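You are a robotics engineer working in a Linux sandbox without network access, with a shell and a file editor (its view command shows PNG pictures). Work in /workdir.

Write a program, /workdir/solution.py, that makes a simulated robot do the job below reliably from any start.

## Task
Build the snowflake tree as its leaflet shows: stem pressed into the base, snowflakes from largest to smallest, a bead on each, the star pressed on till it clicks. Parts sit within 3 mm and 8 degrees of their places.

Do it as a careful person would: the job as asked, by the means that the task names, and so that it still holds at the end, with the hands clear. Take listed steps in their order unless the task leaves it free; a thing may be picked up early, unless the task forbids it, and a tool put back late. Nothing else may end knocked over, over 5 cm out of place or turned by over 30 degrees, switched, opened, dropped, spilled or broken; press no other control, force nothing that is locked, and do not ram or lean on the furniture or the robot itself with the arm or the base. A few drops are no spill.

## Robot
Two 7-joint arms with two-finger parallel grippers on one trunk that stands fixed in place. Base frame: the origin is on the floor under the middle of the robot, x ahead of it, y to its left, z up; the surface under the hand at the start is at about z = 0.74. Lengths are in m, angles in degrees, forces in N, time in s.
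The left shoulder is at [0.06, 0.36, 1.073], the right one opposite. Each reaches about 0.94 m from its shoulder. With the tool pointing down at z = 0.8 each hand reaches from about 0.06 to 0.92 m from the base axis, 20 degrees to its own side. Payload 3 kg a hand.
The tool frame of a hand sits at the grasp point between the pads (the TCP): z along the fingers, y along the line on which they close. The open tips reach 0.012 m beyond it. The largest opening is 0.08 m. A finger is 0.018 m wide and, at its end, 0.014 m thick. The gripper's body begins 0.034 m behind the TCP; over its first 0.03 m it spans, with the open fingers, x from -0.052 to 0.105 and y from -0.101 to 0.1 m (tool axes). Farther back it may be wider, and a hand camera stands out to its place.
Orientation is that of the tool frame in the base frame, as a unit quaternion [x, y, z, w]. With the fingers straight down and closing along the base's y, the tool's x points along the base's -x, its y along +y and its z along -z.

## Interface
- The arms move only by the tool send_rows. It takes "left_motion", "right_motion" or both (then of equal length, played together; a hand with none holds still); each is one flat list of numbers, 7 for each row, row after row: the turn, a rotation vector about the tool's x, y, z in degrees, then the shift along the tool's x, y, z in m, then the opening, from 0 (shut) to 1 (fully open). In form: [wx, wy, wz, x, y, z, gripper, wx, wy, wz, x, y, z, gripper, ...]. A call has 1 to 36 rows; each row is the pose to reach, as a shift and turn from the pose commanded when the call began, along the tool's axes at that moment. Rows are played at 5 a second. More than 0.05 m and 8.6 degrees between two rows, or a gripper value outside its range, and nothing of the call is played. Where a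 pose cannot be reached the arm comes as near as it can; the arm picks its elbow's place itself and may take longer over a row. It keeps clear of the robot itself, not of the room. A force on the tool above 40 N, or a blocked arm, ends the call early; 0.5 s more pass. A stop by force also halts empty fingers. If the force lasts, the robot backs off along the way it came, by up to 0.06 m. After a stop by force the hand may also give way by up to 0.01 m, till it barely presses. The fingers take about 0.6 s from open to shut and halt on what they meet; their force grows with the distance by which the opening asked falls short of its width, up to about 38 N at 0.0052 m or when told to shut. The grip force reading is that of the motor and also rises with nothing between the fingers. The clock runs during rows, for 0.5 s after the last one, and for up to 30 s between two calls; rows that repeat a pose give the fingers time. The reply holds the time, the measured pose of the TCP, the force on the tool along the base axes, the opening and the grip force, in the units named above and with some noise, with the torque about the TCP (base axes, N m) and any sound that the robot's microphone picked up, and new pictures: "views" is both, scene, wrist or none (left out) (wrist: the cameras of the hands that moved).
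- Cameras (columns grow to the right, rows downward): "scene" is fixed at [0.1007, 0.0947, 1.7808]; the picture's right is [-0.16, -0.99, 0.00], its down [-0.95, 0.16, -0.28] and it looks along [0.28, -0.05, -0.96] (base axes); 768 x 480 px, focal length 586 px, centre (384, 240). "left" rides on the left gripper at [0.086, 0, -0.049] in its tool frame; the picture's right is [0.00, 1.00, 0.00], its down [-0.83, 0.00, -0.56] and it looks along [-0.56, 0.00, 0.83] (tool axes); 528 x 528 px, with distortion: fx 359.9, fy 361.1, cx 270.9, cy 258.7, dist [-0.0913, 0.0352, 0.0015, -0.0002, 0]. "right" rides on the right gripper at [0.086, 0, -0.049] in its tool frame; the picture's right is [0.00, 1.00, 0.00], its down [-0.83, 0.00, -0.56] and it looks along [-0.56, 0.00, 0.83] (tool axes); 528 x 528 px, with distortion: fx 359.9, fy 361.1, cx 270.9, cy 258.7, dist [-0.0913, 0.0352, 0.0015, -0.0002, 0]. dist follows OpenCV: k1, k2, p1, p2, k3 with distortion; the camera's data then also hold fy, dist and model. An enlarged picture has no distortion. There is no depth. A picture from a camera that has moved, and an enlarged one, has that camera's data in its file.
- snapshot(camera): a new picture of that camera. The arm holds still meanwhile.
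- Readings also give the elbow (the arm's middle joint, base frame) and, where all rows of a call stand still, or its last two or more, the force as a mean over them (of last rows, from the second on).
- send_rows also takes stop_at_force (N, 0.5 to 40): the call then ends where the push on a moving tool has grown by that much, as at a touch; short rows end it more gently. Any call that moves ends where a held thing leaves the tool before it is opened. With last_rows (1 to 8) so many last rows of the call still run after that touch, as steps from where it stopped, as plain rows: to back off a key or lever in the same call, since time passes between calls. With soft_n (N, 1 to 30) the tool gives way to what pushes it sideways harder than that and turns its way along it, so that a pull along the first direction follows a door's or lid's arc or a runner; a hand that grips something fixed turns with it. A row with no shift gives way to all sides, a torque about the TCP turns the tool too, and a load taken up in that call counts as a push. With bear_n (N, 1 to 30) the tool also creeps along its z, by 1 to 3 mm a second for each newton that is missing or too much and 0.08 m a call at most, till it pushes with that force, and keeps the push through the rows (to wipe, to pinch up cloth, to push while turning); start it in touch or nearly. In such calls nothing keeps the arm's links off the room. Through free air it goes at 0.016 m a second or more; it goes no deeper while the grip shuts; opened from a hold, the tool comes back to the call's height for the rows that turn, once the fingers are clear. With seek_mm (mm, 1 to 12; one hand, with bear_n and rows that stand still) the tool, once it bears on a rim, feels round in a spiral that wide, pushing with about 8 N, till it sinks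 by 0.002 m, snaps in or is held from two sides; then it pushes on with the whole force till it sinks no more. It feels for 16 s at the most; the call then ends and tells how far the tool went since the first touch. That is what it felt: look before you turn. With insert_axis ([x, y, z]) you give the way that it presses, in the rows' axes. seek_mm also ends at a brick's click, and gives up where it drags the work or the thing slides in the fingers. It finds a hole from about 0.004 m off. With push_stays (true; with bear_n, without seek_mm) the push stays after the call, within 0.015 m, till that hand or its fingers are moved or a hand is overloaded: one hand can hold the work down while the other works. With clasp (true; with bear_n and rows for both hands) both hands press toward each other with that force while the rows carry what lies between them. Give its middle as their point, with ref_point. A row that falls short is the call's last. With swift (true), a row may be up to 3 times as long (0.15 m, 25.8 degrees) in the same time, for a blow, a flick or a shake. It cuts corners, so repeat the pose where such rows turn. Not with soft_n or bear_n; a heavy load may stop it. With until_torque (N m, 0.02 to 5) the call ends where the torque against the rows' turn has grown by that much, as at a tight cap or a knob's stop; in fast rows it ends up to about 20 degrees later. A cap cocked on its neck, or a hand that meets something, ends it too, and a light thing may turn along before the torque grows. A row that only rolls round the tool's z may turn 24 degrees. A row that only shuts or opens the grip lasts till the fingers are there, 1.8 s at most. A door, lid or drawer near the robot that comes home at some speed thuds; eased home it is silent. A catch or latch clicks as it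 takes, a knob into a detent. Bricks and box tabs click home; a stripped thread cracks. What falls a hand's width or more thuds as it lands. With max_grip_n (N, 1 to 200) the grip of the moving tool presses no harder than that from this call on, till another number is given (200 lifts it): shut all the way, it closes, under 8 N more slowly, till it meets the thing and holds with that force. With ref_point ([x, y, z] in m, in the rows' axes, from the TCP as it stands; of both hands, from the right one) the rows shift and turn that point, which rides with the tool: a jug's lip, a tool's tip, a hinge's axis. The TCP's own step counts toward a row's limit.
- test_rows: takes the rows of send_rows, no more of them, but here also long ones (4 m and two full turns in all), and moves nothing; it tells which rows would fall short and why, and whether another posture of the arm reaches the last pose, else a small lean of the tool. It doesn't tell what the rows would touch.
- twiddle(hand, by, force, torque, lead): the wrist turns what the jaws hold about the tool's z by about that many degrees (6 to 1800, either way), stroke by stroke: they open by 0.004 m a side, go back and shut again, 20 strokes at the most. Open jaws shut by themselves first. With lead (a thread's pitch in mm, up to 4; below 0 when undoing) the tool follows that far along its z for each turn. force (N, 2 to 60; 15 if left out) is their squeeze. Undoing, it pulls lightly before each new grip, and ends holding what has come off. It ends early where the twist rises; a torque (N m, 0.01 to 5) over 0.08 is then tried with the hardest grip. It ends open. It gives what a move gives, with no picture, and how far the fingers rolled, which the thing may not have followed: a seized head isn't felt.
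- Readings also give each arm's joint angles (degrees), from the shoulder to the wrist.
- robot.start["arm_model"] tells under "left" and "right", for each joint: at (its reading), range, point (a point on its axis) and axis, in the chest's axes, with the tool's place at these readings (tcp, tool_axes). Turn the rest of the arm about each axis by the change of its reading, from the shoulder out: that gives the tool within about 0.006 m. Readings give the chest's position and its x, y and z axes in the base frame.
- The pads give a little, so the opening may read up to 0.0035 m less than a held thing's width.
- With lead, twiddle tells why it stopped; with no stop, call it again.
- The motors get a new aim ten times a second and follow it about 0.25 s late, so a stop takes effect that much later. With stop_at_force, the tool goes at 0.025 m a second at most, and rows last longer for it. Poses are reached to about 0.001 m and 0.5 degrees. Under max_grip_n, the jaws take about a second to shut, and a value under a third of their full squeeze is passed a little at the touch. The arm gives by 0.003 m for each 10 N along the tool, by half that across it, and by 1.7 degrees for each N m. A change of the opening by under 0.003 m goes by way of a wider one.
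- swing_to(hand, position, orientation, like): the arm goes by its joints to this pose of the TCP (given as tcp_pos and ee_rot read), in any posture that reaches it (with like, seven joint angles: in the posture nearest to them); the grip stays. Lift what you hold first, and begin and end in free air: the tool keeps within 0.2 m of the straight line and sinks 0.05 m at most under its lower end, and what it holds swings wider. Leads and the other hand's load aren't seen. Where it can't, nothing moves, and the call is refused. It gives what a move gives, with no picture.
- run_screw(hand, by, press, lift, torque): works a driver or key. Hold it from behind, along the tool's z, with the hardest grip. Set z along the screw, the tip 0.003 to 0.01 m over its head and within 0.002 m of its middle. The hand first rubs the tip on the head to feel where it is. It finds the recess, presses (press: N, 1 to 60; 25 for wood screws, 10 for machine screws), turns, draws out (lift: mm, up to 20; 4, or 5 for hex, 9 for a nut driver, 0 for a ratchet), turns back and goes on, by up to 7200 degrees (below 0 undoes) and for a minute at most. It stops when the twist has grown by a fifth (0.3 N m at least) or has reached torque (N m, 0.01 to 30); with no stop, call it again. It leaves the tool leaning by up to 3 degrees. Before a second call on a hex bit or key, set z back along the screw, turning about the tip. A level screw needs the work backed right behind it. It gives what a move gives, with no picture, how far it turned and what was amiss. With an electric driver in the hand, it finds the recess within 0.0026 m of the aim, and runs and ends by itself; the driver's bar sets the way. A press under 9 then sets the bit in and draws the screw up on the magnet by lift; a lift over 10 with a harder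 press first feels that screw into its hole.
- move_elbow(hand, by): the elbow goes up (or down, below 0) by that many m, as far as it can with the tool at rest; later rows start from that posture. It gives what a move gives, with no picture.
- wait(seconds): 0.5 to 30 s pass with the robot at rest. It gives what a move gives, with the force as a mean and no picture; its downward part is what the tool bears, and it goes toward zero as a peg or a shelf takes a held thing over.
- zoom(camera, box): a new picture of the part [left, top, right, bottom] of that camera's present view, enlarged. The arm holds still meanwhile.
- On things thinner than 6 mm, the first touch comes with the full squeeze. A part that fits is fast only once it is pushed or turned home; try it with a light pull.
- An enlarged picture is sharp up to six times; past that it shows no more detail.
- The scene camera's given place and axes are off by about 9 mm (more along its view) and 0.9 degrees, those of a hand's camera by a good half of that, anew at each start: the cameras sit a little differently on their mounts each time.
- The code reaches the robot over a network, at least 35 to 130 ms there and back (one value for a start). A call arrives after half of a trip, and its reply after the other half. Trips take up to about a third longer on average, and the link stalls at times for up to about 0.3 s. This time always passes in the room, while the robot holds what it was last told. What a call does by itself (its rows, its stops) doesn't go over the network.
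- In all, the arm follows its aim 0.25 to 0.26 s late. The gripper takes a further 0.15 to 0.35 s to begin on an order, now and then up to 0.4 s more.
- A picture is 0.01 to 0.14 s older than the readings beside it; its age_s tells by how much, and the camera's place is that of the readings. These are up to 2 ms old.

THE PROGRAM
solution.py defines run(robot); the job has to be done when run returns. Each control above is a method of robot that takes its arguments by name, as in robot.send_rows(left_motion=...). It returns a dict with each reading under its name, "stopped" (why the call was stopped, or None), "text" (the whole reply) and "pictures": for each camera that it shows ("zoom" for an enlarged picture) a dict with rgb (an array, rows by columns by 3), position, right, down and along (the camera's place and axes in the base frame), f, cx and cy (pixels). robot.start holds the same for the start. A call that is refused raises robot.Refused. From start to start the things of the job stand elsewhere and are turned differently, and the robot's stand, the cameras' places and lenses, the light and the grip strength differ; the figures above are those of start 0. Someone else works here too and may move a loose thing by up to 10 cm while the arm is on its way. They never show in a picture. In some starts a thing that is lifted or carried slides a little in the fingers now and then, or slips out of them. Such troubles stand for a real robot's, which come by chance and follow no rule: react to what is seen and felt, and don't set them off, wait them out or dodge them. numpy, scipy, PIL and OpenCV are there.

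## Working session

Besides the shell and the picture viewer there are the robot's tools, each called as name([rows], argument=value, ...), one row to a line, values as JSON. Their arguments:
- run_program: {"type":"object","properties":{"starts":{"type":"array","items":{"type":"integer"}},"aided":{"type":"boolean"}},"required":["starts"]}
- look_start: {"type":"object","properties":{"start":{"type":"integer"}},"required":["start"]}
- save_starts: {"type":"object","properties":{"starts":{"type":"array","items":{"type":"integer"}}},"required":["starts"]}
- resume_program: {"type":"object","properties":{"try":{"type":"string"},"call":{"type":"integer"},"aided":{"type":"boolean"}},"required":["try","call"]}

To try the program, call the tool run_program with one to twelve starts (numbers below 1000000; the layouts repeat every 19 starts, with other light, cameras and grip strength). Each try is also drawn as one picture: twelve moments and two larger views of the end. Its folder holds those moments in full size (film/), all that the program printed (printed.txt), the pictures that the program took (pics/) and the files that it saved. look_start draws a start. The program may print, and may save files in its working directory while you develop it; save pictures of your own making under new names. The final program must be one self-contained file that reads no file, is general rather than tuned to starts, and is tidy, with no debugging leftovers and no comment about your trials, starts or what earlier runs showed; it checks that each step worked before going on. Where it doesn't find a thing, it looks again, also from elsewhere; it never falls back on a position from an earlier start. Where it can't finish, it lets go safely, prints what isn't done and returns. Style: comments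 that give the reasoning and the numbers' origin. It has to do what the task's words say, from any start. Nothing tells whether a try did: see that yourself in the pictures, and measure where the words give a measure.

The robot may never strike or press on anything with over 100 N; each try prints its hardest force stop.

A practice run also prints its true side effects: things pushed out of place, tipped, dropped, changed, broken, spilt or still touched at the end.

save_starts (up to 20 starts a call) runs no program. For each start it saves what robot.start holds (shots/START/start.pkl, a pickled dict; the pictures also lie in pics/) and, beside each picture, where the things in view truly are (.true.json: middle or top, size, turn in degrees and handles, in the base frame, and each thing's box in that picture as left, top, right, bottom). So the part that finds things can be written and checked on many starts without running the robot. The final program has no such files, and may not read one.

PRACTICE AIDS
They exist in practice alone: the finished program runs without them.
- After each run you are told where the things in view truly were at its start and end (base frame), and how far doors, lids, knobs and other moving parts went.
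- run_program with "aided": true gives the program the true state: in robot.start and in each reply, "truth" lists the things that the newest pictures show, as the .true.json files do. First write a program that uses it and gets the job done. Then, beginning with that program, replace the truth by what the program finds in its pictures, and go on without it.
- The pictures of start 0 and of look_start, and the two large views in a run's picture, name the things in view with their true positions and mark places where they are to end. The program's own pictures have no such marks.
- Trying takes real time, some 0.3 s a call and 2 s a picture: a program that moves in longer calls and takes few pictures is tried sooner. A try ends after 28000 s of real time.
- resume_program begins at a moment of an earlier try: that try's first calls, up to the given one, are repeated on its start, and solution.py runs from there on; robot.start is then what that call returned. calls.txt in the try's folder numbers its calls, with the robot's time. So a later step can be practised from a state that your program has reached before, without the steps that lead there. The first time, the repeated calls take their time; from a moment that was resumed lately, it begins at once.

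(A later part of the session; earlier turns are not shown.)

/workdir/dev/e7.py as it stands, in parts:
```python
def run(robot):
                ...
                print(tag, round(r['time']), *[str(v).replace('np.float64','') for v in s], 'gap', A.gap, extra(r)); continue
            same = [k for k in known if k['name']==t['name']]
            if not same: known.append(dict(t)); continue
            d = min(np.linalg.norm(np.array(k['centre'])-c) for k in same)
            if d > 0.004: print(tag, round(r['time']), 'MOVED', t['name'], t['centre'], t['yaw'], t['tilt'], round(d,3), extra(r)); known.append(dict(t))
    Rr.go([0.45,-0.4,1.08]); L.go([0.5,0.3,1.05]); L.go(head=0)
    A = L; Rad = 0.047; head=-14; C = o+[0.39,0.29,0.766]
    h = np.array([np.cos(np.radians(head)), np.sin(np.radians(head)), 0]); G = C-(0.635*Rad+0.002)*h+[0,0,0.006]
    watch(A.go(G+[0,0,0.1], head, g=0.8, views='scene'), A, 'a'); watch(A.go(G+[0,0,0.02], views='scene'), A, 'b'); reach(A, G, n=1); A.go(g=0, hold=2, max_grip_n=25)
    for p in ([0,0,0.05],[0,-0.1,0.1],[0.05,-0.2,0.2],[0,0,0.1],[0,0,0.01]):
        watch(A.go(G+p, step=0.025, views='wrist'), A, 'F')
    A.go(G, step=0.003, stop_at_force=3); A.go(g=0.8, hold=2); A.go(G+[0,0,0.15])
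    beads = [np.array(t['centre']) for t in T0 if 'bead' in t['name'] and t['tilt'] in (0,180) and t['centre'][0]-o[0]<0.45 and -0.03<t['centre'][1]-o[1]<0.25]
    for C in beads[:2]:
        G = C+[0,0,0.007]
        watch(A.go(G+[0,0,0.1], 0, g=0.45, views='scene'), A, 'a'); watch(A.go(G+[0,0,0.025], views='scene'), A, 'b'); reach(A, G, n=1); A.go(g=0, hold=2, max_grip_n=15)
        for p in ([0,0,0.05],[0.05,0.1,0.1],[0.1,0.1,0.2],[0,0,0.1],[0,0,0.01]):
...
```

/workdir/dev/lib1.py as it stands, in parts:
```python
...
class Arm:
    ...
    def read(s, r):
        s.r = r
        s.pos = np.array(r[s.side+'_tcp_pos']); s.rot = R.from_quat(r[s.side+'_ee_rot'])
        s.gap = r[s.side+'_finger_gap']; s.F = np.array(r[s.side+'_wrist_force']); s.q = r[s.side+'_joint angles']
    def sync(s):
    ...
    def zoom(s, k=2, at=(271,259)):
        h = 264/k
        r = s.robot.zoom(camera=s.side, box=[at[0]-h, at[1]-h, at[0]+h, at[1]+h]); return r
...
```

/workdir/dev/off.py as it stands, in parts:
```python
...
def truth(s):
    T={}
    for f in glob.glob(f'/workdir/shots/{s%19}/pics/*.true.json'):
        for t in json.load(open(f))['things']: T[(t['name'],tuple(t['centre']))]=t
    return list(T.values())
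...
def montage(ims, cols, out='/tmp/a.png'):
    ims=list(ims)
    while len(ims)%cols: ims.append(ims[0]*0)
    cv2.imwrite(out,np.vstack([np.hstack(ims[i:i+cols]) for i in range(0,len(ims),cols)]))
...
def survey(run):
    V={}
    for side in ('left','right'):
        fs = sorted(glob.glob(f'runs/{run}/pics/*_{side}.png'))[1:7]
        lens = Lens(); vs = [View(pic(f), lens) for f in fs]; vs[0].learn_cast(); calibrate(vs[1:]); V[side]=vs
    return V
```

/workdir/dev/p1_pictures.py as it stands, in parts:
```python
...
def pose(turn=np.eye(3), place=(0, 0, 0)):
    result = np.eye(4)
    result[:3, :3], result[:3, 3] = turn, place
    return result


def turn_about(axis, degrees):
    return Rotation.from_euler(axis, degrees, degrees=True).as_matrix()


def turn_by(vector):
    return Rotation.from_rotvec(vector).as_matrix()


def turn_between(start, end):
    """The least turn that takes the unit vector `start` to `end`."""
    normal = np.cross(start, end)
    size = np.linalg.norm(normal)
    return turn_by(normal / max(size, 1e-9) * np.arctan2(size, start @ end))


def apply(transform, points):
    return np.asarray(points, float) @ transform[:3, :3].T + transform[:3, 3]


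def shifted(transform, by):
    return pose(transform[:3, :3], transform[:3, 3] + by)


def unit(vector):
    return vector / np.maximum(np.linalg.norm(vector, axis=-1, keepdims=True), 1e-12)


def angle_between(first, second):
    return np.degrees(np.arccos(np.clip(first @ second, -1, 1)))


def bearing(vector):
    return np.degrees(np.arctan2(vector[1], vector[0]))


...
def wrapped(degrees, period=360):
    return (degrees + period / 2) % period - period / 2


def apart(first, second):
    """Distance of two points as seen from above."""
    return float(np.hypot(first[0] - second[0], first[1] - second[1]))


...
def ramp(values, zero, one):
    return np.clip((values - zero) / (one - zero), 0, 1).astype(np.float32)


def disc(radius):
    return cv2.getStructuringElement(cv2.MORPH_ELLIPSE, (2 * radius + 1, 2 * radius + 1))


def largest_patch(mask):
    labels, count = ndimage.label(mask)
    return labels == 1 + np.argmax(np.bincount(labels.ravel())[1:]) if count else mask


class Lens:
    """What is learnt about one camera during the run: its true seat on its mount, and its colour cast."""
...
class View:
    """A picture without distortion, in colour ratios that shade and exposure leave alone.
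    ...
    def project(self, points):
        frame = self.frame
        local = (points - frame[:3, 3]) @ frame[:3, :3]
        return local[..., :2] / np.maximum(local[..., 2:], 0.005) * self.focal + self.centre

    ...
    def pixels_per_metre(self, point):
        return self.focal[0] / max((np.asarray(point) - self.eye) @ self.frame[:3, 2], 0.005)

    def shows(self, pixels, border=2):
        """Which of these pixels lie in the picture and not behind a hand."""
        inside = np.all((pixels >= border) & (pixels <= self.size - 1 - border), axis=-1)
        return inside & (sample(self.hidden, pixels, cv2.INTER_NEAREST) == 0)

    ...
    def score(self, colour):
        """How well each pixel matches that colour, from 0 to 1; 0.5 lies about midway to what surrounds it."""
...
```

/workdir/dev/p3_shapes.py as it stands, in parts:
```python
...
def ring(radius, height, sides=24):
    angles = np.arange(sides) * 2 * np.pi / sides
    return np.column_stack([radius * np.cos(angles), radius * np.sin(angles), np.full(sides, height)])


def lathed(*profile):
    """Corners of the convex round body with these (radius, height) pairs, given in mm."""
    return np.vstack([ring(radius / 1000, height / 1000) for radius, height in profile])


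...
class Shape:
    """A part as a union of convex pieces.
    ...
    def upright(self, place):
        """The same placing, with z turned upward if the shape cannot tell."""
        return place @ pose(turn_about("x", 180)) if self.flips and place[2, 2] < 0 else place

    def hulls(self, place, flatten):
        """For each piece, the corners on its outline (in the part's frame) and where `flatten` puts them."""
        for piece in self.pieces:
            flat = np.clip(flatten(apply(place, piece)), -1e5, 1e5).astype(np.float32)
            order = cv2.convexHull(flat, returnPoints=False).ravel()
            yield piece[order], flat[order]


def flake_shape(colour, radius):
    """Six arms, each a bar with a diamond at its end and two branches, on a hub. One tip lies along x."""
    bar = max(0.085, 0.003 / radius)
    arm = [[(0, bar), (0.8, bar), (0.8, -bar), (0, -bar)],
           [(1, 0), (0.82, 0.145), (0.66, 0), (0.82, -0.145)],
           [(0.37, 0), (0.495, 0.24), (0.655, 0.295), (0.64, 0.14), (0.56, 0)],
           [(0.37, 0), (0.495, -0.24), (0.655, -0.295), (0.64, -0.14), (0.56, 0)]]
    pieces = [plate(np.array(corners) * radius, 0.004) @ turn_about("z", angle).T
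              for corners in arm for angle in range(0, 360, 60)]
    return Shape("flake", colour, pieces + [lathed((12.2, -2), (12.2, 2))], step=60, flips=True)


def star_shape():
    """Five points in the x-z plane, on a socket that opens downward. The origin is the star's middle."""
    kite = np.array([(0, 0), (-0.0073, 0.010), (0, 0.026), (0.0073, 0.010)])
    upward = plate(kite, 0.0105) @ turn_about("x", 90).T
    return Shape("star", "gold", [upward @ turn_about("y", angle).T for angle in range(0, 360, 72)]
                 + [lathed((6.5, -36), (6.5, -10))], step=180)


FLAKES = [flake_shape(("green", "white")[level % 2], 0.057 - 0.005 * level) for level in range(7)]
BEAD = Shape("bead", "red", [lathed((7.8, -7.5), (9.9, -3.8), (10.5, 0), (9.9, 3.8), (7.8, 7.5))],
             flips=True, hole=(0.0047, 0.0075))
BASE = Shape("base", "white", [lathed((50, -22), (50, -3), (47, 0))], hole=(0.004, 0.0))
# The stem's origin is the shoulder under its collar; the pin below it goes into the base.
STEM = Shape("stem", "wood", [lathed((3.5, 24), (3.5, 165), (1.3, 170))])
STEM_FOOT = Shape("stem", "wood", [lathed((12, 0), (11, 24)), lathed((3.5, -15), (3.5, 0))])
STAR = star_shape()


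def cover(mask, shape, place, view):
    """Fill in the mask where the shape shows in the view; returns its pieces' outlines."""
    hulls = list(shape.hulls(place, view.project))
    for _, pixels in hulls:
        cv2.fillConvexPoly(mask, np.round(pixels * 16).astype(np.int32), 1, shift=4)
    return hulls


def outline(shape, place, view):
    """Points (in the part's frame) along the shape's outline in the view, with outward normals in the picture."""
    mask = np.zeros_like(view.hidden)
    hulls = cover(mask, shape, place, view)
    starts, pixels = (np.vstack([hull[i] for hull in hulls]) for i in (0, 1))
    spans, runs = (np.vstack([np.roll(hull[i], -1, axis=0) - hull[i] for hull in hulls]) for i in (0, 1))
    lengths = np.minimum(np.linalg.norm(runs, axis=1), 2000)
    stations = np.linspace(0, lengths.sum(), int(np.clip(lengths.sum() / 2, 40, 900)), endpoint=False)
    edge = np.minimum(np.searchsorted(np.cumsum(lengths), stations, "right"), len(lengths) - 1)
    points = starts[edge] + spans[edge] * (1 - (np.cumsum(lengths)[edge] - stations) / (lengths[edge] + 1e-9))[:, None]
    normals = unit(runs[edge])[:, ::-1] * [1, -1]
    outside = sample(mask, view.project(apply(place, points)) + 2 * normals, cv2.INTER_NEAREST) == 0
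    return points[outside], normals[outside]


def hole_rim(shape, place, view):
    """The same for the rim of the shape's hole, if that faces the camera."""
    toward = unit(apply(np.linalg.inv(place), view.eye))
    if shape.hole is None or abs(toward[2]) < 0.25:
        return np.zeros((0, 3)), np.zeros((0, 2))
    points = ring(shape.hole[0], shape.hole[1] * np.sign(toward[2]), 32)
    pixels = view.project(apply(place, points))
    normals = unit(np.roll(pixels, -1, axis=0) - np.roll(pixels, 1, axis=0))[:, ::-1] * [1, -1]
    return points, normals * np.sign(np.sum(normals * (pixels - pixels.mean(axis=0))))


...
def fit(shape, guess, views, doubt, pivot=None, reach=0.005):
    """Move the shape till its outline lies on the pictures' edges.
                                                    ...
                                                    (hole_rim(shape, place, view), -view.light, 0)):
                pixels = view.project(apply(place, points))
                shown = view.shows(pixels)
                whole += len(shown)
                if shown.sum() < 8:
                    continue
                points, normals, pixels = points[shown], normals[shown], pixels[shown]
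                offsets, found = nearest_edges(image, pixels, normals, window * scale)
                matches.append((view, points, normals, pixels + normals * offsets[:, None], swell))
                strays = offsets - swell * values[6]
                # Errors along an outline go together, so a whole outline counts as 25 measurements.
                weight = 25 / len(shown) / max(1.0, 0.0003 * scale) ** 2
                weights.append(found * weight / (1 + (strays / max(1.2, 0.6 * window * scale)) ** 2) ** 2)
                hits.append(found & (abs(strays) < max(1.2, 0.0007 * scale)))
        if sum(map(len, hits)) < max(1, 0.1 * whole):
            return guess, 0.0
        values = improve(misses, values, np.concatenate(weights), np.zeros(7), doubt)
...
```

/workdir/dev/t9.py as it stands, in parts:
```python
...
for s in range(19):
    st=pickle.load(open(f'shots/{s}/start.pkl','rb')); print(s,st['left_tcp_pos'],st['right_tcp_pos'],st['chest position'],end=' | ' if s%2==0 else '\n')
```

```bash
cd /workdir && cat > dev/head.py <<'E'
"""Build the snowflake tree as its leaflet shows.

The hand cameras are calibrated on the mat's grid and every part is located by fitting its shape to the
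pictures. Grips and paths are chosen against a height map of the table. Each part is looked at again just
before it is gripped, in the hand above the tree, and once it is seated; what fails a check is found
again and done over.

Lengths are in m, angles in degrees and forces in N unless a comment says otherwise.
"""
import itertools

import cv2
import numpy as np
from scipy import ndimage
from scipy.spatial.transform import Rotation

# The workplace, as measured in calibrated pictures.
TABLE_GUESS = 0.74  # from the robot's description; the calibration finds the true height
MAT_SIZE = np.array([0.33, 0.72])
MAT_THICKNESS = 0.012
MAT_COLOUR = np.array([0.215, 0.165])  # ln(R/G) and ln(G/B) under white light
GRID_PITCH = 0.0254
LEAFLET_HEIGHT = 0.265  # an A3 sheet that leans back by 30 degrees: the tallest thing on the table
CLUTTER_HEIGHT = 0.09  # other things beside the mat, of which the label printer is the tallest


E
cat > dev/p4_world.py <<'E'
# ------------------------------------------------------------------ the table and what is on it
# Maps have one cell for each 2 mm square of the table in reach; rows run along x and columns along y.

CELL = 0.002
MAP_CORNER = np.array([0.0, -0.8])
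MAP_SHAPE = (650, 800)
CELL_PLACES = np.stack(np.indices(MAP_SHAPE), axis=-1) * CELL + MAP_CORNER


def cell_of(points):
    cells = np.round((np.asarray(points)[..., :2] - MAP_CORNER) / CELL).astype(int)
    return tuple(np.moveaxis(np.clip(cells, 0, np.array(MAP_SHAPE) - 1), -1, 0))


def within(point, radius):
    return np.linalg.norm(CELL_PLACES - point[:2], axis=-1) < radius


def widened(heights, by):
    return cv2.dilate(heights, disc(round(by / CELL)))


def stamp(heights, shape, place, corner=MAP_CORNER):
    """Raise the map to the top of each of the shape's pieces."""
    for corners, cells in shape.hulls(place, lambda points: (points[:, 1::-1] - corner[::-1]) / CELL):
        mask = np.zeros(heights.shape, np.uint8)
        cv2.fillConvexPoly(mask, np.round(cells * 16).astype(np.int32), 1, shift=4)
        rows, columns = np.nonzero(mask)
        heights[rows, columns] = np.maximum(heights[rows, columns], shape.highest(corners, place))


def from_above(views, colour, height):
    """Each view's score for that colour on the level plane at that height, and where it shows that plane."""
    layers = []
    for view in views:
        frame = view.frame
        camera = np.array([[view.focal[0], 0, view.centre[0]], [0, view.focal[1], view.centre[1]], [0, 0, 1]])
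        plane = np.column_stack([[0, CELL, 0], [CELL, 0, 0], np.append(MAP_CORNER, height) - frame[:3, 3]])
        shown = (view.hidden == 0).astype(np.float32)
        layers.append(cv2.warpPerspective(np.dstack([view.score(colour) * shown, shown]), camera @ frame[:3, :3].T @ plane,
                                          MAP_SHAPE[::-1], flags=cv2.INTER_LINEAR | cv2.WARP_INVERSE_MAP))
    return np.moveaxis(np.array(layers), -1, 0)


def agreement(views, colour, height):
    """Mean score over the views that show a cell: high only where the colour really lies at that height."""
    scores, shown = from_above(views, colour, height)
    return scores.sum(axis=0) / np.maximum(shown.sum(axis=0), 1)


def find_mat(views, height):
    """The mat's middle and turn as a pose, or None if the views do not show all of it."""
    mask = cv2.morphologyEx((agreement(views, "mat", height) > 0.5).astype(np.uint8), cv2.MORPH_OPEN, disc(3))
    points = CELL_PLACES[largest_patch(mask > 0)]
    if len(points) * CELL ** 2 < 0.5 * MAT_SIZE.prod():
        return None
    middle, sides, turn = cv2.minAreaRect(points.astype(np.float32))
    turn = wrapped(turn + (90 if sides[0] > sides[1] else 0), 180)
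    return pose(turn_about("z", turn), [*middle, height]) if abs(np.sort(sides) - MAT_SIZE).max() < 0.06 else None


def map_ground(views, mat):
    """Heights of the table, the mat and what stands beside it."""
    table = mat[2, 3] - MAT_THICKNESS
    local = (CELL_PLACES - mat[:2, 3]) @ mat[:2, :2]
    off_mat = (abs(local) - MAT_SIZE / 2).max(axis=-1)
    ground = np.where(off_mat < 0, mat[2, 3], table).astype(np.float32)
    # A cell that any view shows as bare table has nothing on it. Of the others, the leaflet and the printer
    # are grey or white. Before the mat there is only the table's edge.
    bare = from_above(views, "table", table)[0].max(axis=0) > 0.5
    taken = ~bare & (agreement(views, "white", table) > 0.3) & (off_mat > 0.003) & (local[..., 0] > -MAT_SIZE[0] / 2)
    taken = cv2.morphologyEx(cv2.morphologyEx(taken.astype(np.uint8), cv2.MORPH_OPEN, disc(2)), cv2.MORPH_CLOSE, disc(8))
    labels, count = ndimage.label(taken)
    for label in range(1, count + 1):
        cells = labels == label
        hull = cv2.convexHull(CELL_PLACES[cells].astype(np.float32))[:, 0]
        foot, run = max(zip(hull, np.roll(hull, -1, axis=0) - hull), key=lambda edge: -edge[1] @ mat[:2, 1]
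                        - abs(edge[1] @ mat[:2, 0]))
        if np.linalg.norm(run) > 0.2 and abs((foot + run / 2 - mat[:2, 3]) @ mat[:2, 1]) < MAT_SIZE[1] / 2:
            # A long straight foot behind the mat is the leaflet's. It is some 6 mm thick.
            along, behind = np.moveaxis((CELL_PLACES - foot) @ np.array([unit(run), unit(run)[::-1] * [-1, 1]]).T, -1, 0)
            cells = (along > -0.004) & (along < np.linalg.norm(run) + 0.004) & (behind > -0.001)
            rise = np.minimum(0.006 + behind * np.tan(np.radians(60)), LEAFLET_HEIGHT)
            ground[cells] = np.maximum(ground, table + rise)[cells]
        elif cells.sum() * CELL ** 2 > 0.03 ** 2:
            ground[cells] = np.maximum(ground[cells], table + CLUTTER_HEIGHT)
    return ground


def rests(shape):
    """The ways a part can lie: its turn, its origin's height over the ground, and heights at which it shows.

    The kit holds flakes on 12 mm posts and the stem in a 16 mm block. A lying stem rests on collar and tip.
    """
    level = np.eye(3)
    return {
        "flake": [(level, 0.014, [0.016], range(0, 60, 10)), (level, 0.002, [0.004], range(0, 60, 10))],
        "bead": [(level, 0.0075, [0.004], [0])],
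        "base": [(level, 0.022, [0.022], [0])],
        "stem": [(level, 0.016, [0.06, 0.09, 0.12, 0.15], [0]),
                 (turn_about("y", 93.5), 0.012, [0.007], range(0, 360, 6))],
        "star": [(level, 0.036, [0.03, 0.045], range(0, 180, 15)),
                 (turn_about("x", 90), 0.006, [0.008], range(0, 360, 15))],
    }[shape.kind]


def sightings(shape, views, world, area, count):
    """The `count` likeliest placings of a shape in an area of the map, from matching its plan to the colours."""
    rows, columns = ndimage.find_objects(ndimage.binary_dilation(area, iterations=1).astype(int))[0]
    half = round(np.linalg.norm(shape.corners, axis=1).max() / CELL) + 6
    window = tuple(slice(max(span.start - half, 0), span.stop + half) for span in (rows, columns))
    found = []
    for turn, lift, levels, yaws in rests(shape):
        evidence = np.mean([agreement(views, shape.colour, world.mat[2, 3] + level)[window] for level in levels], axis=0)
        matches = []
        for yaw in yaws:
            plan = np.zeros((2 * half + 1,) * 2, np.float32)
            stamp(plan, shape, pose(turn_about("z", yaw) @ turn, UP * lift), np.full(2, -half * CELL))
            inside = plan > max(min(levels) - 0.005, 0)
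            around = (cv2.dilate(inside.astype(np.uint8), disc(4)) > 0) & ~inside
            matches.append(cv2.filter2D(evidence, -1, inside / inside.sum() - around / around.sum()))
        best = np.max(matches, axis=0) * area[window]
        for row, column in np.argwhere((best > 0.15) & (best == cv2.dilate(best, disc(6)))):
            spot = CELL_PLACES[window][row, column]
            yaw = yaws[np.argmax([match[row, column] for match in matches])]
            found.append((best[row, column], pose(turn_about("z", yaw) @ turn, [*spot, world.level_at(spot) + lift])))
    return [place for _, place in sorted(found, key=lambda entry: -entry[0])[:count]]


def find_all(shape, views, world, area, wanted):
    """Up to `wanted` separate placings of the shape that fit the views well, best first."""
    fits = []
    for seed in sightings(shape, views, world, area, wanted + 3):
        showing = [view for view in views if view.shows(view.project(seed[:3, 3]))]
        # A bead's plan says nothing about its axis: it may also lean on something or lie on its side.
        starts = [np.eye(3)] + [turn_about("z", way) @ turn_about("y", tilt) for tilt, ways in ((45, 360), (90, 180))
                                for way in range(0, ways, 60) if shape is BEAD]
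        best = None, 0.0
        for start in starts:
            if best[1] < 0.85:
                trial = fit(shape, seed @ pose(start), showing, [20, 20, 20, 5, 5, 6])
                best = max(best, trial, key=lambda entry: entry[1])
        if best[1] > GOOD_FIT:
            fits.append(best)
    places = []
    for place, _ in sorted(fits, key=lambda entry: -entry[1]):
        if all(np.linalg.norm(place[:3, 3] - other[:3, 3]) > 0.015 for other in places):
            places.append(world.rested(shape, place))
    return places[:wanted]


class Part:
    """A loose part and where it was last seen."""

    def __init__(self, name, shape, place):
        self.name, self.shape, self.place = name, shape, place


class World:
    """What is known of the table: the ground, the loose parts and the tree so far."""

    def __init__(self):
        self.mat = None
        self.ground = np.full(MAP_SHAPE, TABLE_GUESS + LEAFLET_HEIGHT, np.float32)  # till it is mapped
        self.fixtures = np.zeros(MAP_SHAPE, np.float32)  # the posts and blocks that hold the parts
        self.loose = []
        self.tree = None  # the top of the base's hole, turned as the mat is
        self.built = []  # shapes on the tree, each with its seat in the tree's frame

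    def on_mat(self, points, margin=0.0):
        local = (np.asarray(points)[..., :2] - self.mat[:2, 3]) @ self.mat[:2, :2]
        return np.all(abs(local) < MAT_SIZE / 2 + margin, axis=-1)

    def level_at(self, point):
        return self.mat[2, 3] - (0.0 if self.on_mat(point) else MAT_THICKNESS)

    def rested(self, shape, place):
        """The placing made exact where it is within the fit's error of lying flat on its support."""
        for turn, lift, _, _ in rests(shape):
            up = place[:3, :3] @ turn.T @ UP
            height = self.level_at(place[:3, 3]) + lift
            if angle_between(up, UP) < (11 if shape is BEAD else 4) and abs(place[2, 3] - height) < 0.003:
                return pose(turn_between(up, UP) @ place[:3, :3], [*place[:2, 3], height])
        return place

    def note_fixture(self, part):
        """A part that stands clear of the ground stands on something that will stay there."""
        radius, top = {"flake": (0.011, 0.020), "stem": (0.026, 0.016), "star": (0.004, 0.014)}[part.shape.kind]
        self.fixtures[within(part.place[:3, 3], radius)] = self.mat[2, 3] + top

    def heights(self, without=None, built=None):
        """The height map, less one loose part, with the tree as built so far or as given."""
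        heights = np.maximum(self.ground, self.fixtures)
        for part in self.loose:
            if part is not without:
                stamp(heights, part.shape, part.place)
        for shape, seat in self.built if built is None else built:
            stamp(heights, shape, self.tree @ seat)
        return heights


E
python - <<'E'
s=open('/workdir/dev/p4_world.py').read()
a=s.index('def stamp('); b=s.index('def from_above')
s=s[:a]+'''def stamp(heights, shape, place, corner=MAP_CORNER):
    """Raise the map to the top of each of the shape's pieces."""
    for piece in shape.pieces:
        points = apply(place, piece)
        cells = (points[:, :2] - corner) / CELL
        first = np.maximum(cells.min(axis=0).astype(int), 0)
        window = heights[tuple(map(slice, first, np.maximum(cells.max(axis=0).astype(int) + 2, first)))]
        if window.size:
            hull = cv2.convexHull(np.round((cells - first)[:, ::-1] * 16).astype(np.int32))
            mask = cv2.fillConvexPoly(np.zeros(window.shape, np.uint8), hull, 1, shift=4)
            np.maximum(window, mask * points[:, 2].max(), out=window)


'''+s[b:]
open('/workdir/dev/p4_world.py','w').write(s)
s=open('/workdir/dev/p3_shapes.py').read()
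a=s.index('\n    def hulls(self'); b=s.index('\n\ndef flake_shape')
s=s[:a]+s[b:]
s=s.replace('''STEM = Shape("stem", "wood", [lathed((3.5, 24), (3.5, 165), (1.3, 170))])
STEM_FOOT = Shape("stem", "wood", [lathed((12, 0), (11, 24)), lathed((3.5, -15), (3.5, 0))])
STAR = star_shape()
''','''STEM = Shape("stem", "wood", [lathed((3.5, -15), (3.5, 165), (1.3, 170)), lathed((12, 0), (11, 24))])
STAR = star_shape()
GOOD_FIT = 0.45  # share of the outline that has to lie on edges; a part in plain view gives 0.6 to 0.95
''')
a=s.index('def cover('); b=s.index('def outline(')
s=s[:a]+'''def cover(mask, pieces, place, view):
    """Fill in the mask where convex pieces show in the view. Returns each one's outline, as corners and as pixels."""
    hulls = []
    for piece in pieces:
        pixels = np.clip(view.project(apply(place, piece)), -1e5, 1e5)
        order = cv2.convexHull(pixels.astype(np.float32), returnPoints=False).ravel()
        cv2.fillConvexPoly(mask, np.round(pixels[order] * 16).astype(np.int32), 1, shift=4)
        hulls.append((piece[order], pixels[order]))
    return hulls


'''+s[b:]
s=s.replace('cover(mask, shape, place, view)\n    starts','cover(mask, shape.pieces, place, view)\n    starts')
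s=s.replace('''    """The same for the rim of the shape's hole, if that faces the camera."""
    toward = unit(apply(np.linalg.inv(place), view.eye))
    if shape.hole is None or abs(toward[2]) < 0.25:
        return np.zeros((0, 3)), np.zeros((0, 2))
    points = ring(shape.hole[0], shape.hole[1] * np.sign(toward[2]), 32)
''','''    """The same for the rim of the shape's hole, at the end that is nearer to the camera."""
    if shape.hole is None:
        return np.zeros((0, 3)), np.zeros((0, 2))
    points = ring(shape.hole[0], shape.hole[1] * np.sign((view.eye - place[:3, 3]) @ place[:3, 2]), 32)
''')
s=s.replace('''                matches.append((view, points''','''                found &= bool(swell or abs(unit(view.eye - place[:3, 3]) @ place[:3, 2]) > 0.25)  # a rim seen edge-on is no guide
                matches.append((view, points''')
s=s.replace('hole=(0.0047, 0.0075)','hole=(0.0045, 0.0075)')
open('/workdir/dev/p3_shapes.py','w').write(s)
E
cat > dev/t10.py <<'E'
exec(open('/workdir/dev/off.py').read())
for run,s in (('010_start7',7),('010_start9',9)):
    V=survey(run); vs=V['left']+V['right']; W=World(); t0=time.time()
    print(find_mat([vs[0],vs[6]],.752)[:3,3]); W.mat=find_mat(vs,.752); print(W.mat[:3,3],bearing(W.mat[:3,0]))
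    W.ground=map_ground(vs,W.mat); print('ground',time.time()-t0); T=truth(s)
    area=W.on_mat(CELL_PLACES,.1)&(W.ground<.78)
    for sh,n in [(BASE,1),(STEM,1),(STAR,1),(BEAD,7)]+[(f,1) for f in FLAKES]:
        t0=time.time(); ps=find_all(sh,vs,W,area,n)
        for p in ps:
            t=min(T,key=lambda t:apart(t['centre'],p[:3,3])); W.loose.append(Part('',sh,p))
            if s==7 or sh in(BEAD,): print(sh.kind,t['name'][:14],((p[:3,3]-t['centre'])*1e3).round(1),'tilt %.0f/%d yaw %.1f'%(angle_between(p[:3,2],UP),t['tilt'],wrapped(bearing(p[:3,0])-t['yaw'],sh.step or 1e-9)),'t %.1f'%(time.time()-t0))
        if len(ps)<n: print('MISSING',sh.kind)
    H=W.heights(); cv2.imwrite(f'/tmp/h{s}.png',cv2.applyColorMap((np.sqrt(np.clip((H-.735)/.3,0,1))*255).astype(np.uint8),cv2.COLORMAP_TURBO)[::-1,::-1][:450])
montage([cv2.imread('/tmp/h7.png'),cv2.imread('/tmp/h9.png')],2)
E
python dev/t10.py
```

```text
[ 0.648 -0.029  0.752]
[ 0.649 -0.029  0.752] 0.0
ground 1.5338618755340576
base red wooden bea [ 81.  -87.5  15. ] tilt 0/0 yaw -0.0 t 0.8
stem tree stem [  0.3   0.3 -77. ] tilt 0/0 yaw -0.0 t 4.7
star gold star topp [0.2 0.4 5. ] tilt 0/0 yaw -0.1 t 3.4
bead red wooden bea [0.1 0.4 0.5] tilt 0/0 yaw -0.0 t 3.9
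bead red wooden bea [-0.1  0.3  0.5] tilt 0/0 yaw -0.0 t 3.9
bead red wooden bea [0.2 0.3 0.5] tilt 0/0 yaw -0.0 t 3.9
bead red wooden bea [0.1 1.1 0.5] tilt 0/180 yaw -0.0 t 3.9
bead red wooden bea [-0.3  0.7  0.5] tilt 0/180 yaw -0.0 t 3.9
bead red wooden bea [0.5 0.7 0.5] tilt 0/180 yaw -0.0 t 3.9
bead red wooden bea [1.  1.  0.8] tilt 49/54 yaw 0.0 t 3.9
flake huge green sno [-0.3  0.7  0. ] tilt 0/0 yaw 0.2 t 2.4
flake large white sn [0.1 0.3 0. ] tilt 0/0 yaw -0.0 t 2.2
flake large green sn [-0.5  0.4  0. ] tilt 0/0 yaw 0.1 t 2.5
flake medium white s [0.  0.3 0. ] tilt 0/0 yaw 0.0 t 2.3
flake medium green s [0.1 0.5 0. ] tilt 0/0 yaw 0.2 t 2.5
flake small white sn [0.3 0.4 0. ] tilt 0/0 yaw 0.0 t 2.1
flake small green sn [-0.2  0.3  0. ] tilt 0/0 yaw 0.2 t 2.4
[ 0.65  -0.078  0.752]
[ 0.651 -0.079  0.752] 0.0
ground 1.1230018138885498
bead red wooden bea [0.5 0.5 0.5] tilt 0/0 yaw -0.0 t 7.8
bead red wooden bea [1.4 0.  0.5] tilt 0/0 yaw 0.0 t 7.8
bead red wooden bea [1.9 0.4 0.5] tilt 0/0 yaw 0.0 t 7.8
bead red wooden bea [1.3 0.4 0.5] tilt 0/0 yaw 0.0 t 7.8
bead red wooden bea [1.2 0.4 0.5] tilt 0/0 yaw -0.0 t 7.8
bead red wooden bea [ 1.2 -0.   0.5] tilt 0/180 yaw 0.0 t 7.8
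bead red wooden bea [ 0.7  0.1 -1.1] tilt 39/55 yaw 0.0 t 7.8
```

View /tmp/a.png

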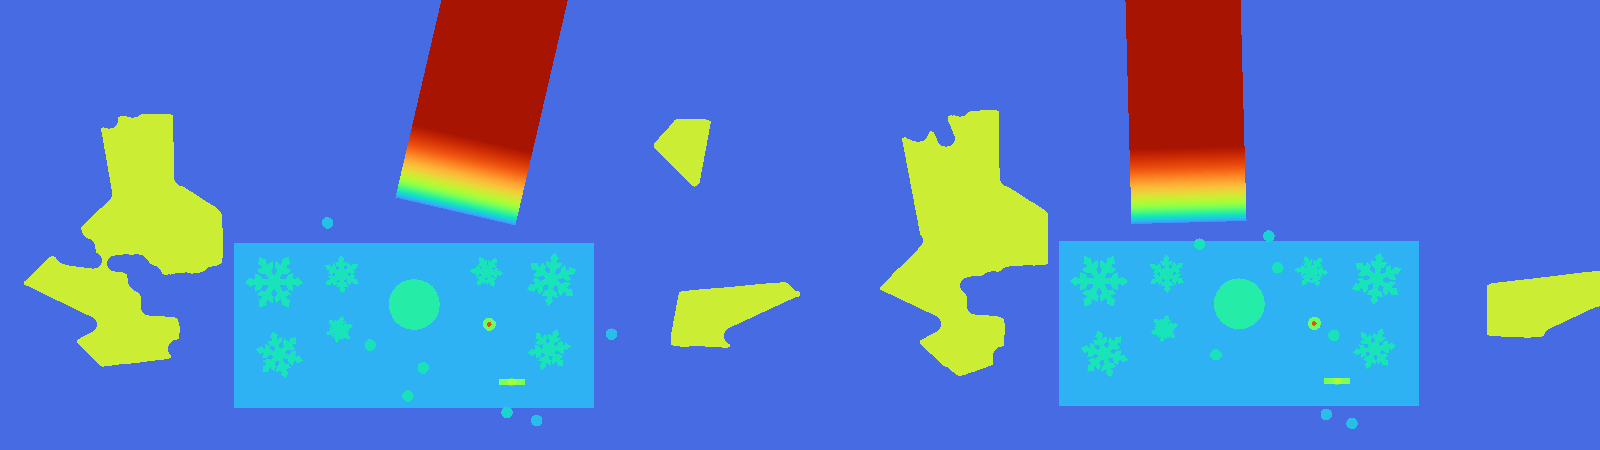

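```bash
cd /workdir && python - <<'E'
s=open('/workdir/dev/p4_world.py').read()
a=s.index('        foot, run = max('); b=s.index('            ground[cells] = np.maximum(ground, table + rise)')
s=s[:a]+'''        runs = np.roll(hull, -1, axis=0) - hull
        front = np.argmax(-runs @ mat[:2, 1] - abs(runs @ mat[:2, 0]))  # the longest edge that faces the robot
        along = (CELL_PLACES - hull[front]) @ unit(runs[front])
        behind = (CELL_PLACES - hull[front]) @ (unit(runs[front])[::-1] * [-1, 1])
        foot = cells & (behind < 0.012)
        if np.ptp(along[foot]) > 0.25 and abs(local[foot, 1].mean()) < MAT_SIZE[1] / 2:
            # A long straight foot behind the mat is the leaflet's, which is some 6 mm thick.
            cells = (along > along[foot].min() - 0.004) & (along < along[foot].max() + 0.004) & (behind > -0.001)
            rise = np.minimum(0.006 + behind * np.tan(np.radians(60)), LEAFLET_HEIGHT)
'''+s[b:]
open('/workdir/dev/p4_world.py','w').write(s)
E
cat > dev/p5_arm.py <<'E'
# ------------------------------------------------------------------ the arms
# The hand's measures are in mm in the tool frame, from the robot's description and from side views.

PAD_MIDDLE = 0.003  # beyond the TCP
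FULL_OPENING = 0.08
UPPER_ARM, FOREARM, WRIST_OFFSET, WRIST_HEIGHT = 0.327, 0.393, 0.088, 0.207  # from start["arm_model"]
HAND_BOXES = [
    box((-21, 21), (-103, 103), (-75, -34)),  # palm
    box((-32, 32), (-105, 105), (-108, -75)),  # back of the hand
    box((-53, -21), (-18, 18), (-86, -44)),  # box on the side away from the camera
    apply(pose(turn_about("y", -34), [0.086, 0, -0.049]), box((-14, 14), (-14, 14), (-27, -1))),  # camera
    apply(pose(turn_about("y", -21), [0.026, 0, -0.089]), box((0, 62), (-5, 5), (-10, 0))),  # its rod
]


class Mishap(Exception):
    """A step did not work; it can be done over after a new look."""


class GiveUp(Exception):
    """The job cannot go on."""


def finger_pieces(gap):
    """Pad, slanting link and root of both fingers, as convex pieces with eight corners."""
    link = np.array([(x, y, z) for x in (-10, 10) for pair in (((16, -24), (7, -5)), ((26, -24), (14, -5)))
                     for y, z in pair]) / 1000
    one = [box((-9, 9), (0, 14), (-5.5, 12)), link, box((-10.5, 10.5), (11, 26), (-34, -22))]
    return [(piece + [0, gap / 2, 0]) * [1, side, 1] for piece in one for side in (1, -1)]


def skin(corners, spacing):
    """Points on the faces of a piece with eight corners."""
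    cube = corners.reshape(2, 2, 2, 3)
    counts = [int(np.linalg.norm(np.diff(cube, axis=axis), axis=-1).max() / spacing) + 2 for axis in range(3)]
    shares = np.array(list(itertools.product(*(np.linspace(0, 1, count) for count in counts))))
    shares = shares[np.any((shares == 0) | (shares == 1), axis=1)]
    return np.einsum("ni,nj,nk,ijkc->nc", *(np.column_stack([1 - share, share]) for share in shares.T), cube)


def tube(start, end, radius):
    """Points on a tube, close enough together that the stem cannot pass between them."""
    length = np.linalg.norm(end - start)
    wall = np.vstack([ring(radius, height, int(radius * 750)) for height in np.arange(0, length, 0.008)])
    return apply(pose(turn_between(UP, (end - start) / length), start), wall)


@functools.lru_cache(maxsize=None)
def finger_skin(gap_mm):
    return np.vstack([skin(piece, 0.003) for piece in finger_pieces(gap_mm / 1000)])


def heading_of(hand):
    """Where the hand's camera would point if the hand were stood upright."""
    return bearing(turn_between(hand[:3, 2], -UP) @ hand[:3, 0])


class Arm:
    """One arm: its readings, its camera, a rough model of its posture, and its moves."""

    def __init__(self, robot, side, readings):
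        self.robot, self.side, self.readings = robot, side, readings
        self.sign = 1 if side == "left" else -1
        self.lens = Lens()
        self.opening = self.gap
        self.load = None  # the shape in the fingers, its placing in the tool frame and the gap on it
        self.mount = np.linalg.inv(self.hand) @ View(robot.start["pictures"][side], self.lens).given
        model = robot.start["arm_model"][side]
        chest = pose(np.array(readings["chest axes"]).T, readings["chest position"])
        self.shoulder = apply(chest, model["point"][1])
        # The hand's turn against the wrist's offset with the last joint in the middle of its range.
        offset = np.subtract(model["point"][6], model["point"][5]) @ np.array(model["tool_axes"]).T
        sense = np.sign(np.dot(model["axis"][6], model["tool_axes"][2]))
        self.middle_roll = -bearing(offset) + sense * (np.mean(model["range"][6]) - model["at"][6])
        # The wrist has a handle that points along that offset in the same middle position.
        handle = apply(pose(turn_about("z", -self.middle_roll)), box((30, 92), (-24, 24), (-150, -108)))
        self.body = np.vstack([skin(piece, 0.006) for piece in HAND_BOXES + [handle]]
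                              + [tube(-0.108 * UP, -0.25 * UP, 0.046)])
        self.link = tube(np.zeros(3), 0.25 * UP, 0.062)

    @property
    def hand(self):
        return pose(Rotation.from_quat(self.readings[self.side + "_ee_rot"]).as_matrix(),
                    self.readings[self.side + "_tcp_pos"])

    @property
    def gap(self):
        return self.readings[self.side + "_finger_gap"]

    def posture(self, hand):
        """Wrist, forearm direction, stretch, roll from mid range and wrist bend for a hand pose, with the elbow up."""
        tool = hand[:3, 2]
        above = hand[:3, 3] - WRIST_HEIGHT * tool
        outward = offset = unit((above - self.shoulder) * [1, 1, 0])
        for _ in range(3):
            wrist = above - WRIST_OFFSET * offset
            stretch = np.linalg.norm(wrist - self.shoulder)
            cosine = (stretch ** 2 + FOREARM ** 2 - UPPER_ARM ** 2) / (2 * stretch * FOREARM)
            # The forearm's axis dips 12 degrees under the line from elbow to wrist.
            slope = np.arcsin((wrist - self.shoulder)[2] / stretch) - np.arccos(np.clip(cosine, -1, 1)) - np.radians(12)
            forearm = unit((wrist - self.shoulder) * [1, 1, 0]) * np.cos(slope) + UP * np.sin(slope)
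            offset = unit(forearm - (forearm @ tool) * tool)
        roll = wrapped(-bearing(offset @ hand[:3, :3]) - self.middle_roll)
        bend = angle_between(forearm, tool) * np.sign(offset @ (outward + UP) + 0.4)
        return wrist, forearm, stretch, roll, bend

    def strain(self, hand):
        """0 for an easy pose, some units near a limit of the arm, infinite beyond it.

        The arm is straight at 0.72 and rolls 164 degrees each way; a straight wrist loses a way to turn.
        """
        _, _, stretch, roll, bend = self.posture(hand)
        if not (0.24 < stretch < 0.713 and abs(roll) < 152 and bend > 12):
            return np.inf
        return 4 * (ramp(stretch, 0.66, 0.713) + ramp(abs(roll), 110, 152) + ramp(bend, 30, 12))

    def rise_needed(self, hand, heights, gap, load=()):
        """How far the hand has to go up (or may go down) for it, the forearm and these tool points to clear the map."""
        wrist, forearm, *_ = self.posture(hand)
        above = hand[:3, 3] - WRIST_HEIGHT * hand[:3, 2]
        points = np.vstack([apply(hand, np.vstack([self.body, finger_skin(round(gap * 1000)), *load])),
                            apply(pose(turn_between(UP, -forearm), wrist), self.link),
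                            apply(pose(turn_between(UP, unit(above - wrist)), wrist), self.link * [1, 1, 0.4])])
        return float(np.max(heights[cell_of(points)] - points[:, 2]))

    def glide(self, start, end, count):
        """`count` poses from one to the other, turning the way that keeps the last joint in its range."""
        headings = np.array([heading_of(start), heading_of(end)])
        sweep = bearing(end[:3, 3] - self.shoulder) - bearing(start[:3, 3] - self.shoulder)
        expected = sweep - (self.posture(end)[3] - self.posture(start)[3])
        swing = expected + wrapped(headings[1] - headings[0] - expected)
        first, last = (turn_about("z", -heading) @ hand[:3, :3] for heading, hand in zip(headings, (start, end)))
        tilt = Rotation.from_matrix(last @ first.T).as_rotvec()
        count = count(np.linalg.norm(end[:3, 3] - start[:3, 3]), abs(swing) + np.degrees(np.linalg.norm(tilt)))
        return [pose(turn_about("z", headings[0] + swing * share) @ turn_by(tilt * share) @ first,
                     start[:3, 3] + (end[:3, 3] - start[:3, 3]) * share) for share in np.linspace(0, 1, count + 1)]

    def rows(self, poses):
        """Rows from the measured pose. The robot adds them to its commanded pose, which works off the arm's sag."""
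        steps = np.linalg.inv(self.hand) @ np.array(poses)
        rows = np.column_stack([Rotation.from_matrix(steps[:, :3, :3]).as_rotvec(degrees=True), steps[:, :3, 3],
                                np.full(len(steps), min(self.opening / FULL_OPENING, 1.0))])
        return {self.side + "_motion": rows.ravel().tolist()}

    def reaches(self, *poses):
        """The robot's own verdict on going through these poses."""
        path = [self.hand]
        for end in poses:
            path += self.glide(path[-1], end, lambda distance, angle: int(angle / 60) + 1)[1:]
        return "fall short" not in self.robot.test_rows(**self.rows(path[1:]))["text"]

    def send(self, poses, **options):
        """Play the poses. Returns why the robot stopped, or None; raises Mishap if the load is lost."""
        poses = list(poses)
        while poses:
            # A call's rows count from its first pose, so they must stay well under half a turn from it.
            count = min(len(poses), 20)
            reply = self.robot.send_rows(**self.rows(poses[:count]), **options)
            self.readings.update(reply)
            poses = poses[count:]
            if self.load and self.gap < self.load[2] - 0.003:
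                self.load = None
                raise Mishap("it slipped out of the fingers")
            if reply["stopped"]:
                return reply["stopped"]
        return None

    def line(self, end, step=0.02, **options):
        """A straight move in rows of this length. The last row is repeated for the arm to come to rest."""
        poses = self.glide(self.hand, end, lambda distance, angle: int(max(distance / step, angle / 6)) + 1)
        return self.send(poses[1:] + [end], **options)

    def settle(self, end):
        """Go there and work off what the joints' friction leaves, which is up to 2 mm."""
        self.line(end)
        for _ in range(3):
            if np.linalg.norm(self.hand[:3, 3] - end[:3, 3]) < 0.0005:
                break
            self.line(end)

    def travel(self, end, heights):
        """Go to a pose as low as 25 mm of room under and around arm and load allow, and straight down at the end."""
        path = self.glide(self.hand, end, lambda distance, angle: int(max(distance / 0.015, angle / 4)) + 1)
        room = widened(heights, 0.025)
        load = [apply(self.load[1], self.load[0].corners)] if self.load else []
        levels = np.array([hand[2, 3] + max(0.0, self.rise_needed(hand, room, self.gap, load) + 0.025) for hand in path])
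        # One hill without dips, begun a step early and ended a step late.
        levels = np.minimum(np.maximum.accumulate(levels), np.maximum.accumulate(levels[::-1])[::-1])
        levels = ndimage.maximum_filter1d(levels, 3)
        corners = [path[0]] + [shifted(hand, UP * (level - hand[2, 3])) for hand, level in zip(path, levels)] + [end]
        poses = []
        for index, (before, after) in enumerate(zip(corners, corners[1:])):
            count = int(np.linalg.norm(after[:3, 3] - before[:3, 3]) / 0.02) + 1
            poses += [pose(after[:3, :3], place) for place in np.linspace(before[:3, 3], after[:3, 3], count + 1)[1:]]
            if index in (0, len(corners) - 3) or len(poses) % 2:
                poses += [after] * (4 if count > 1 and index in (0, len(corners) - 3) else 0)
        stopped = self.send(poses[1::2] + [end])
        if stopped or np.linalg.norm(self.hand[:3, 3] - end[:3, 3]) > 0.012:
            raise Mishap(f"the {self.side} hand did not get to where it was sent ({stopped})")

    def set_fingers(self, opening, force=None):
        self.opening, self.load = opening, None
        self.send([self.hand] * 2, **({"max_grip_n": force} if force else {}))

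    def look(self, points=None):
        """A picture of the whole view, or enlarged as far as still shows these points."""
        picture = self.robot.start["pictures"][self.side]
        size = len(picture["rgb"])
        half = size / 2
        if points is not None:
            local = apply(np.linalg.inv(self.hand @ self.mount @ self.lens.seat), points)
            pixels = local[:, :2] / np.maximum(local[:, 2:], 0.005) * picture["f"] + [picture["cx"], picture["cy"]]
            low, high = np.clip([pixels.min(axis=0), pixels.max(axis=0)], 0, size)
            half = max((high - low).max() / 2 + 20, size / 8)
        if half < 0.4 * size:
            middle = np.clip((low + high) / 2, half, size - half)
            reply = self.robot.zoom(camera=self.side, box=np.round([*(middle - half), *(middle + half)]).tolist())
        else:
            reply = self.robot.snapshot(camera=self.side)
        self.readings.update(reply)
        view = View(reply["pictures"]["zoom" if half < 0.4 * size else self.side], self.lens)
        self.hide_in(view)
        return view

    def hide_in(self, view, pieces=()):
        """Mark the fingers, and these pieces of the hand, as hiding what lies behind them in the view."""
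        mask = np.zeros_like(view.hidden)
        cover(mask, finger_pieces(self.gap) + list(pieces), self.hand, view)
        # Until the camera is calibrated, its place is known to some 10 mm only.
        margin = 0.0008 if self.lens.calibrated else 0.008
        view.hidden |= cv2.dilate(mask, disc(int(min(margin * view.pixels_per_metre(self.hand[:3, 3]), 30)) + 2))


E
```

```text
(no output)
```

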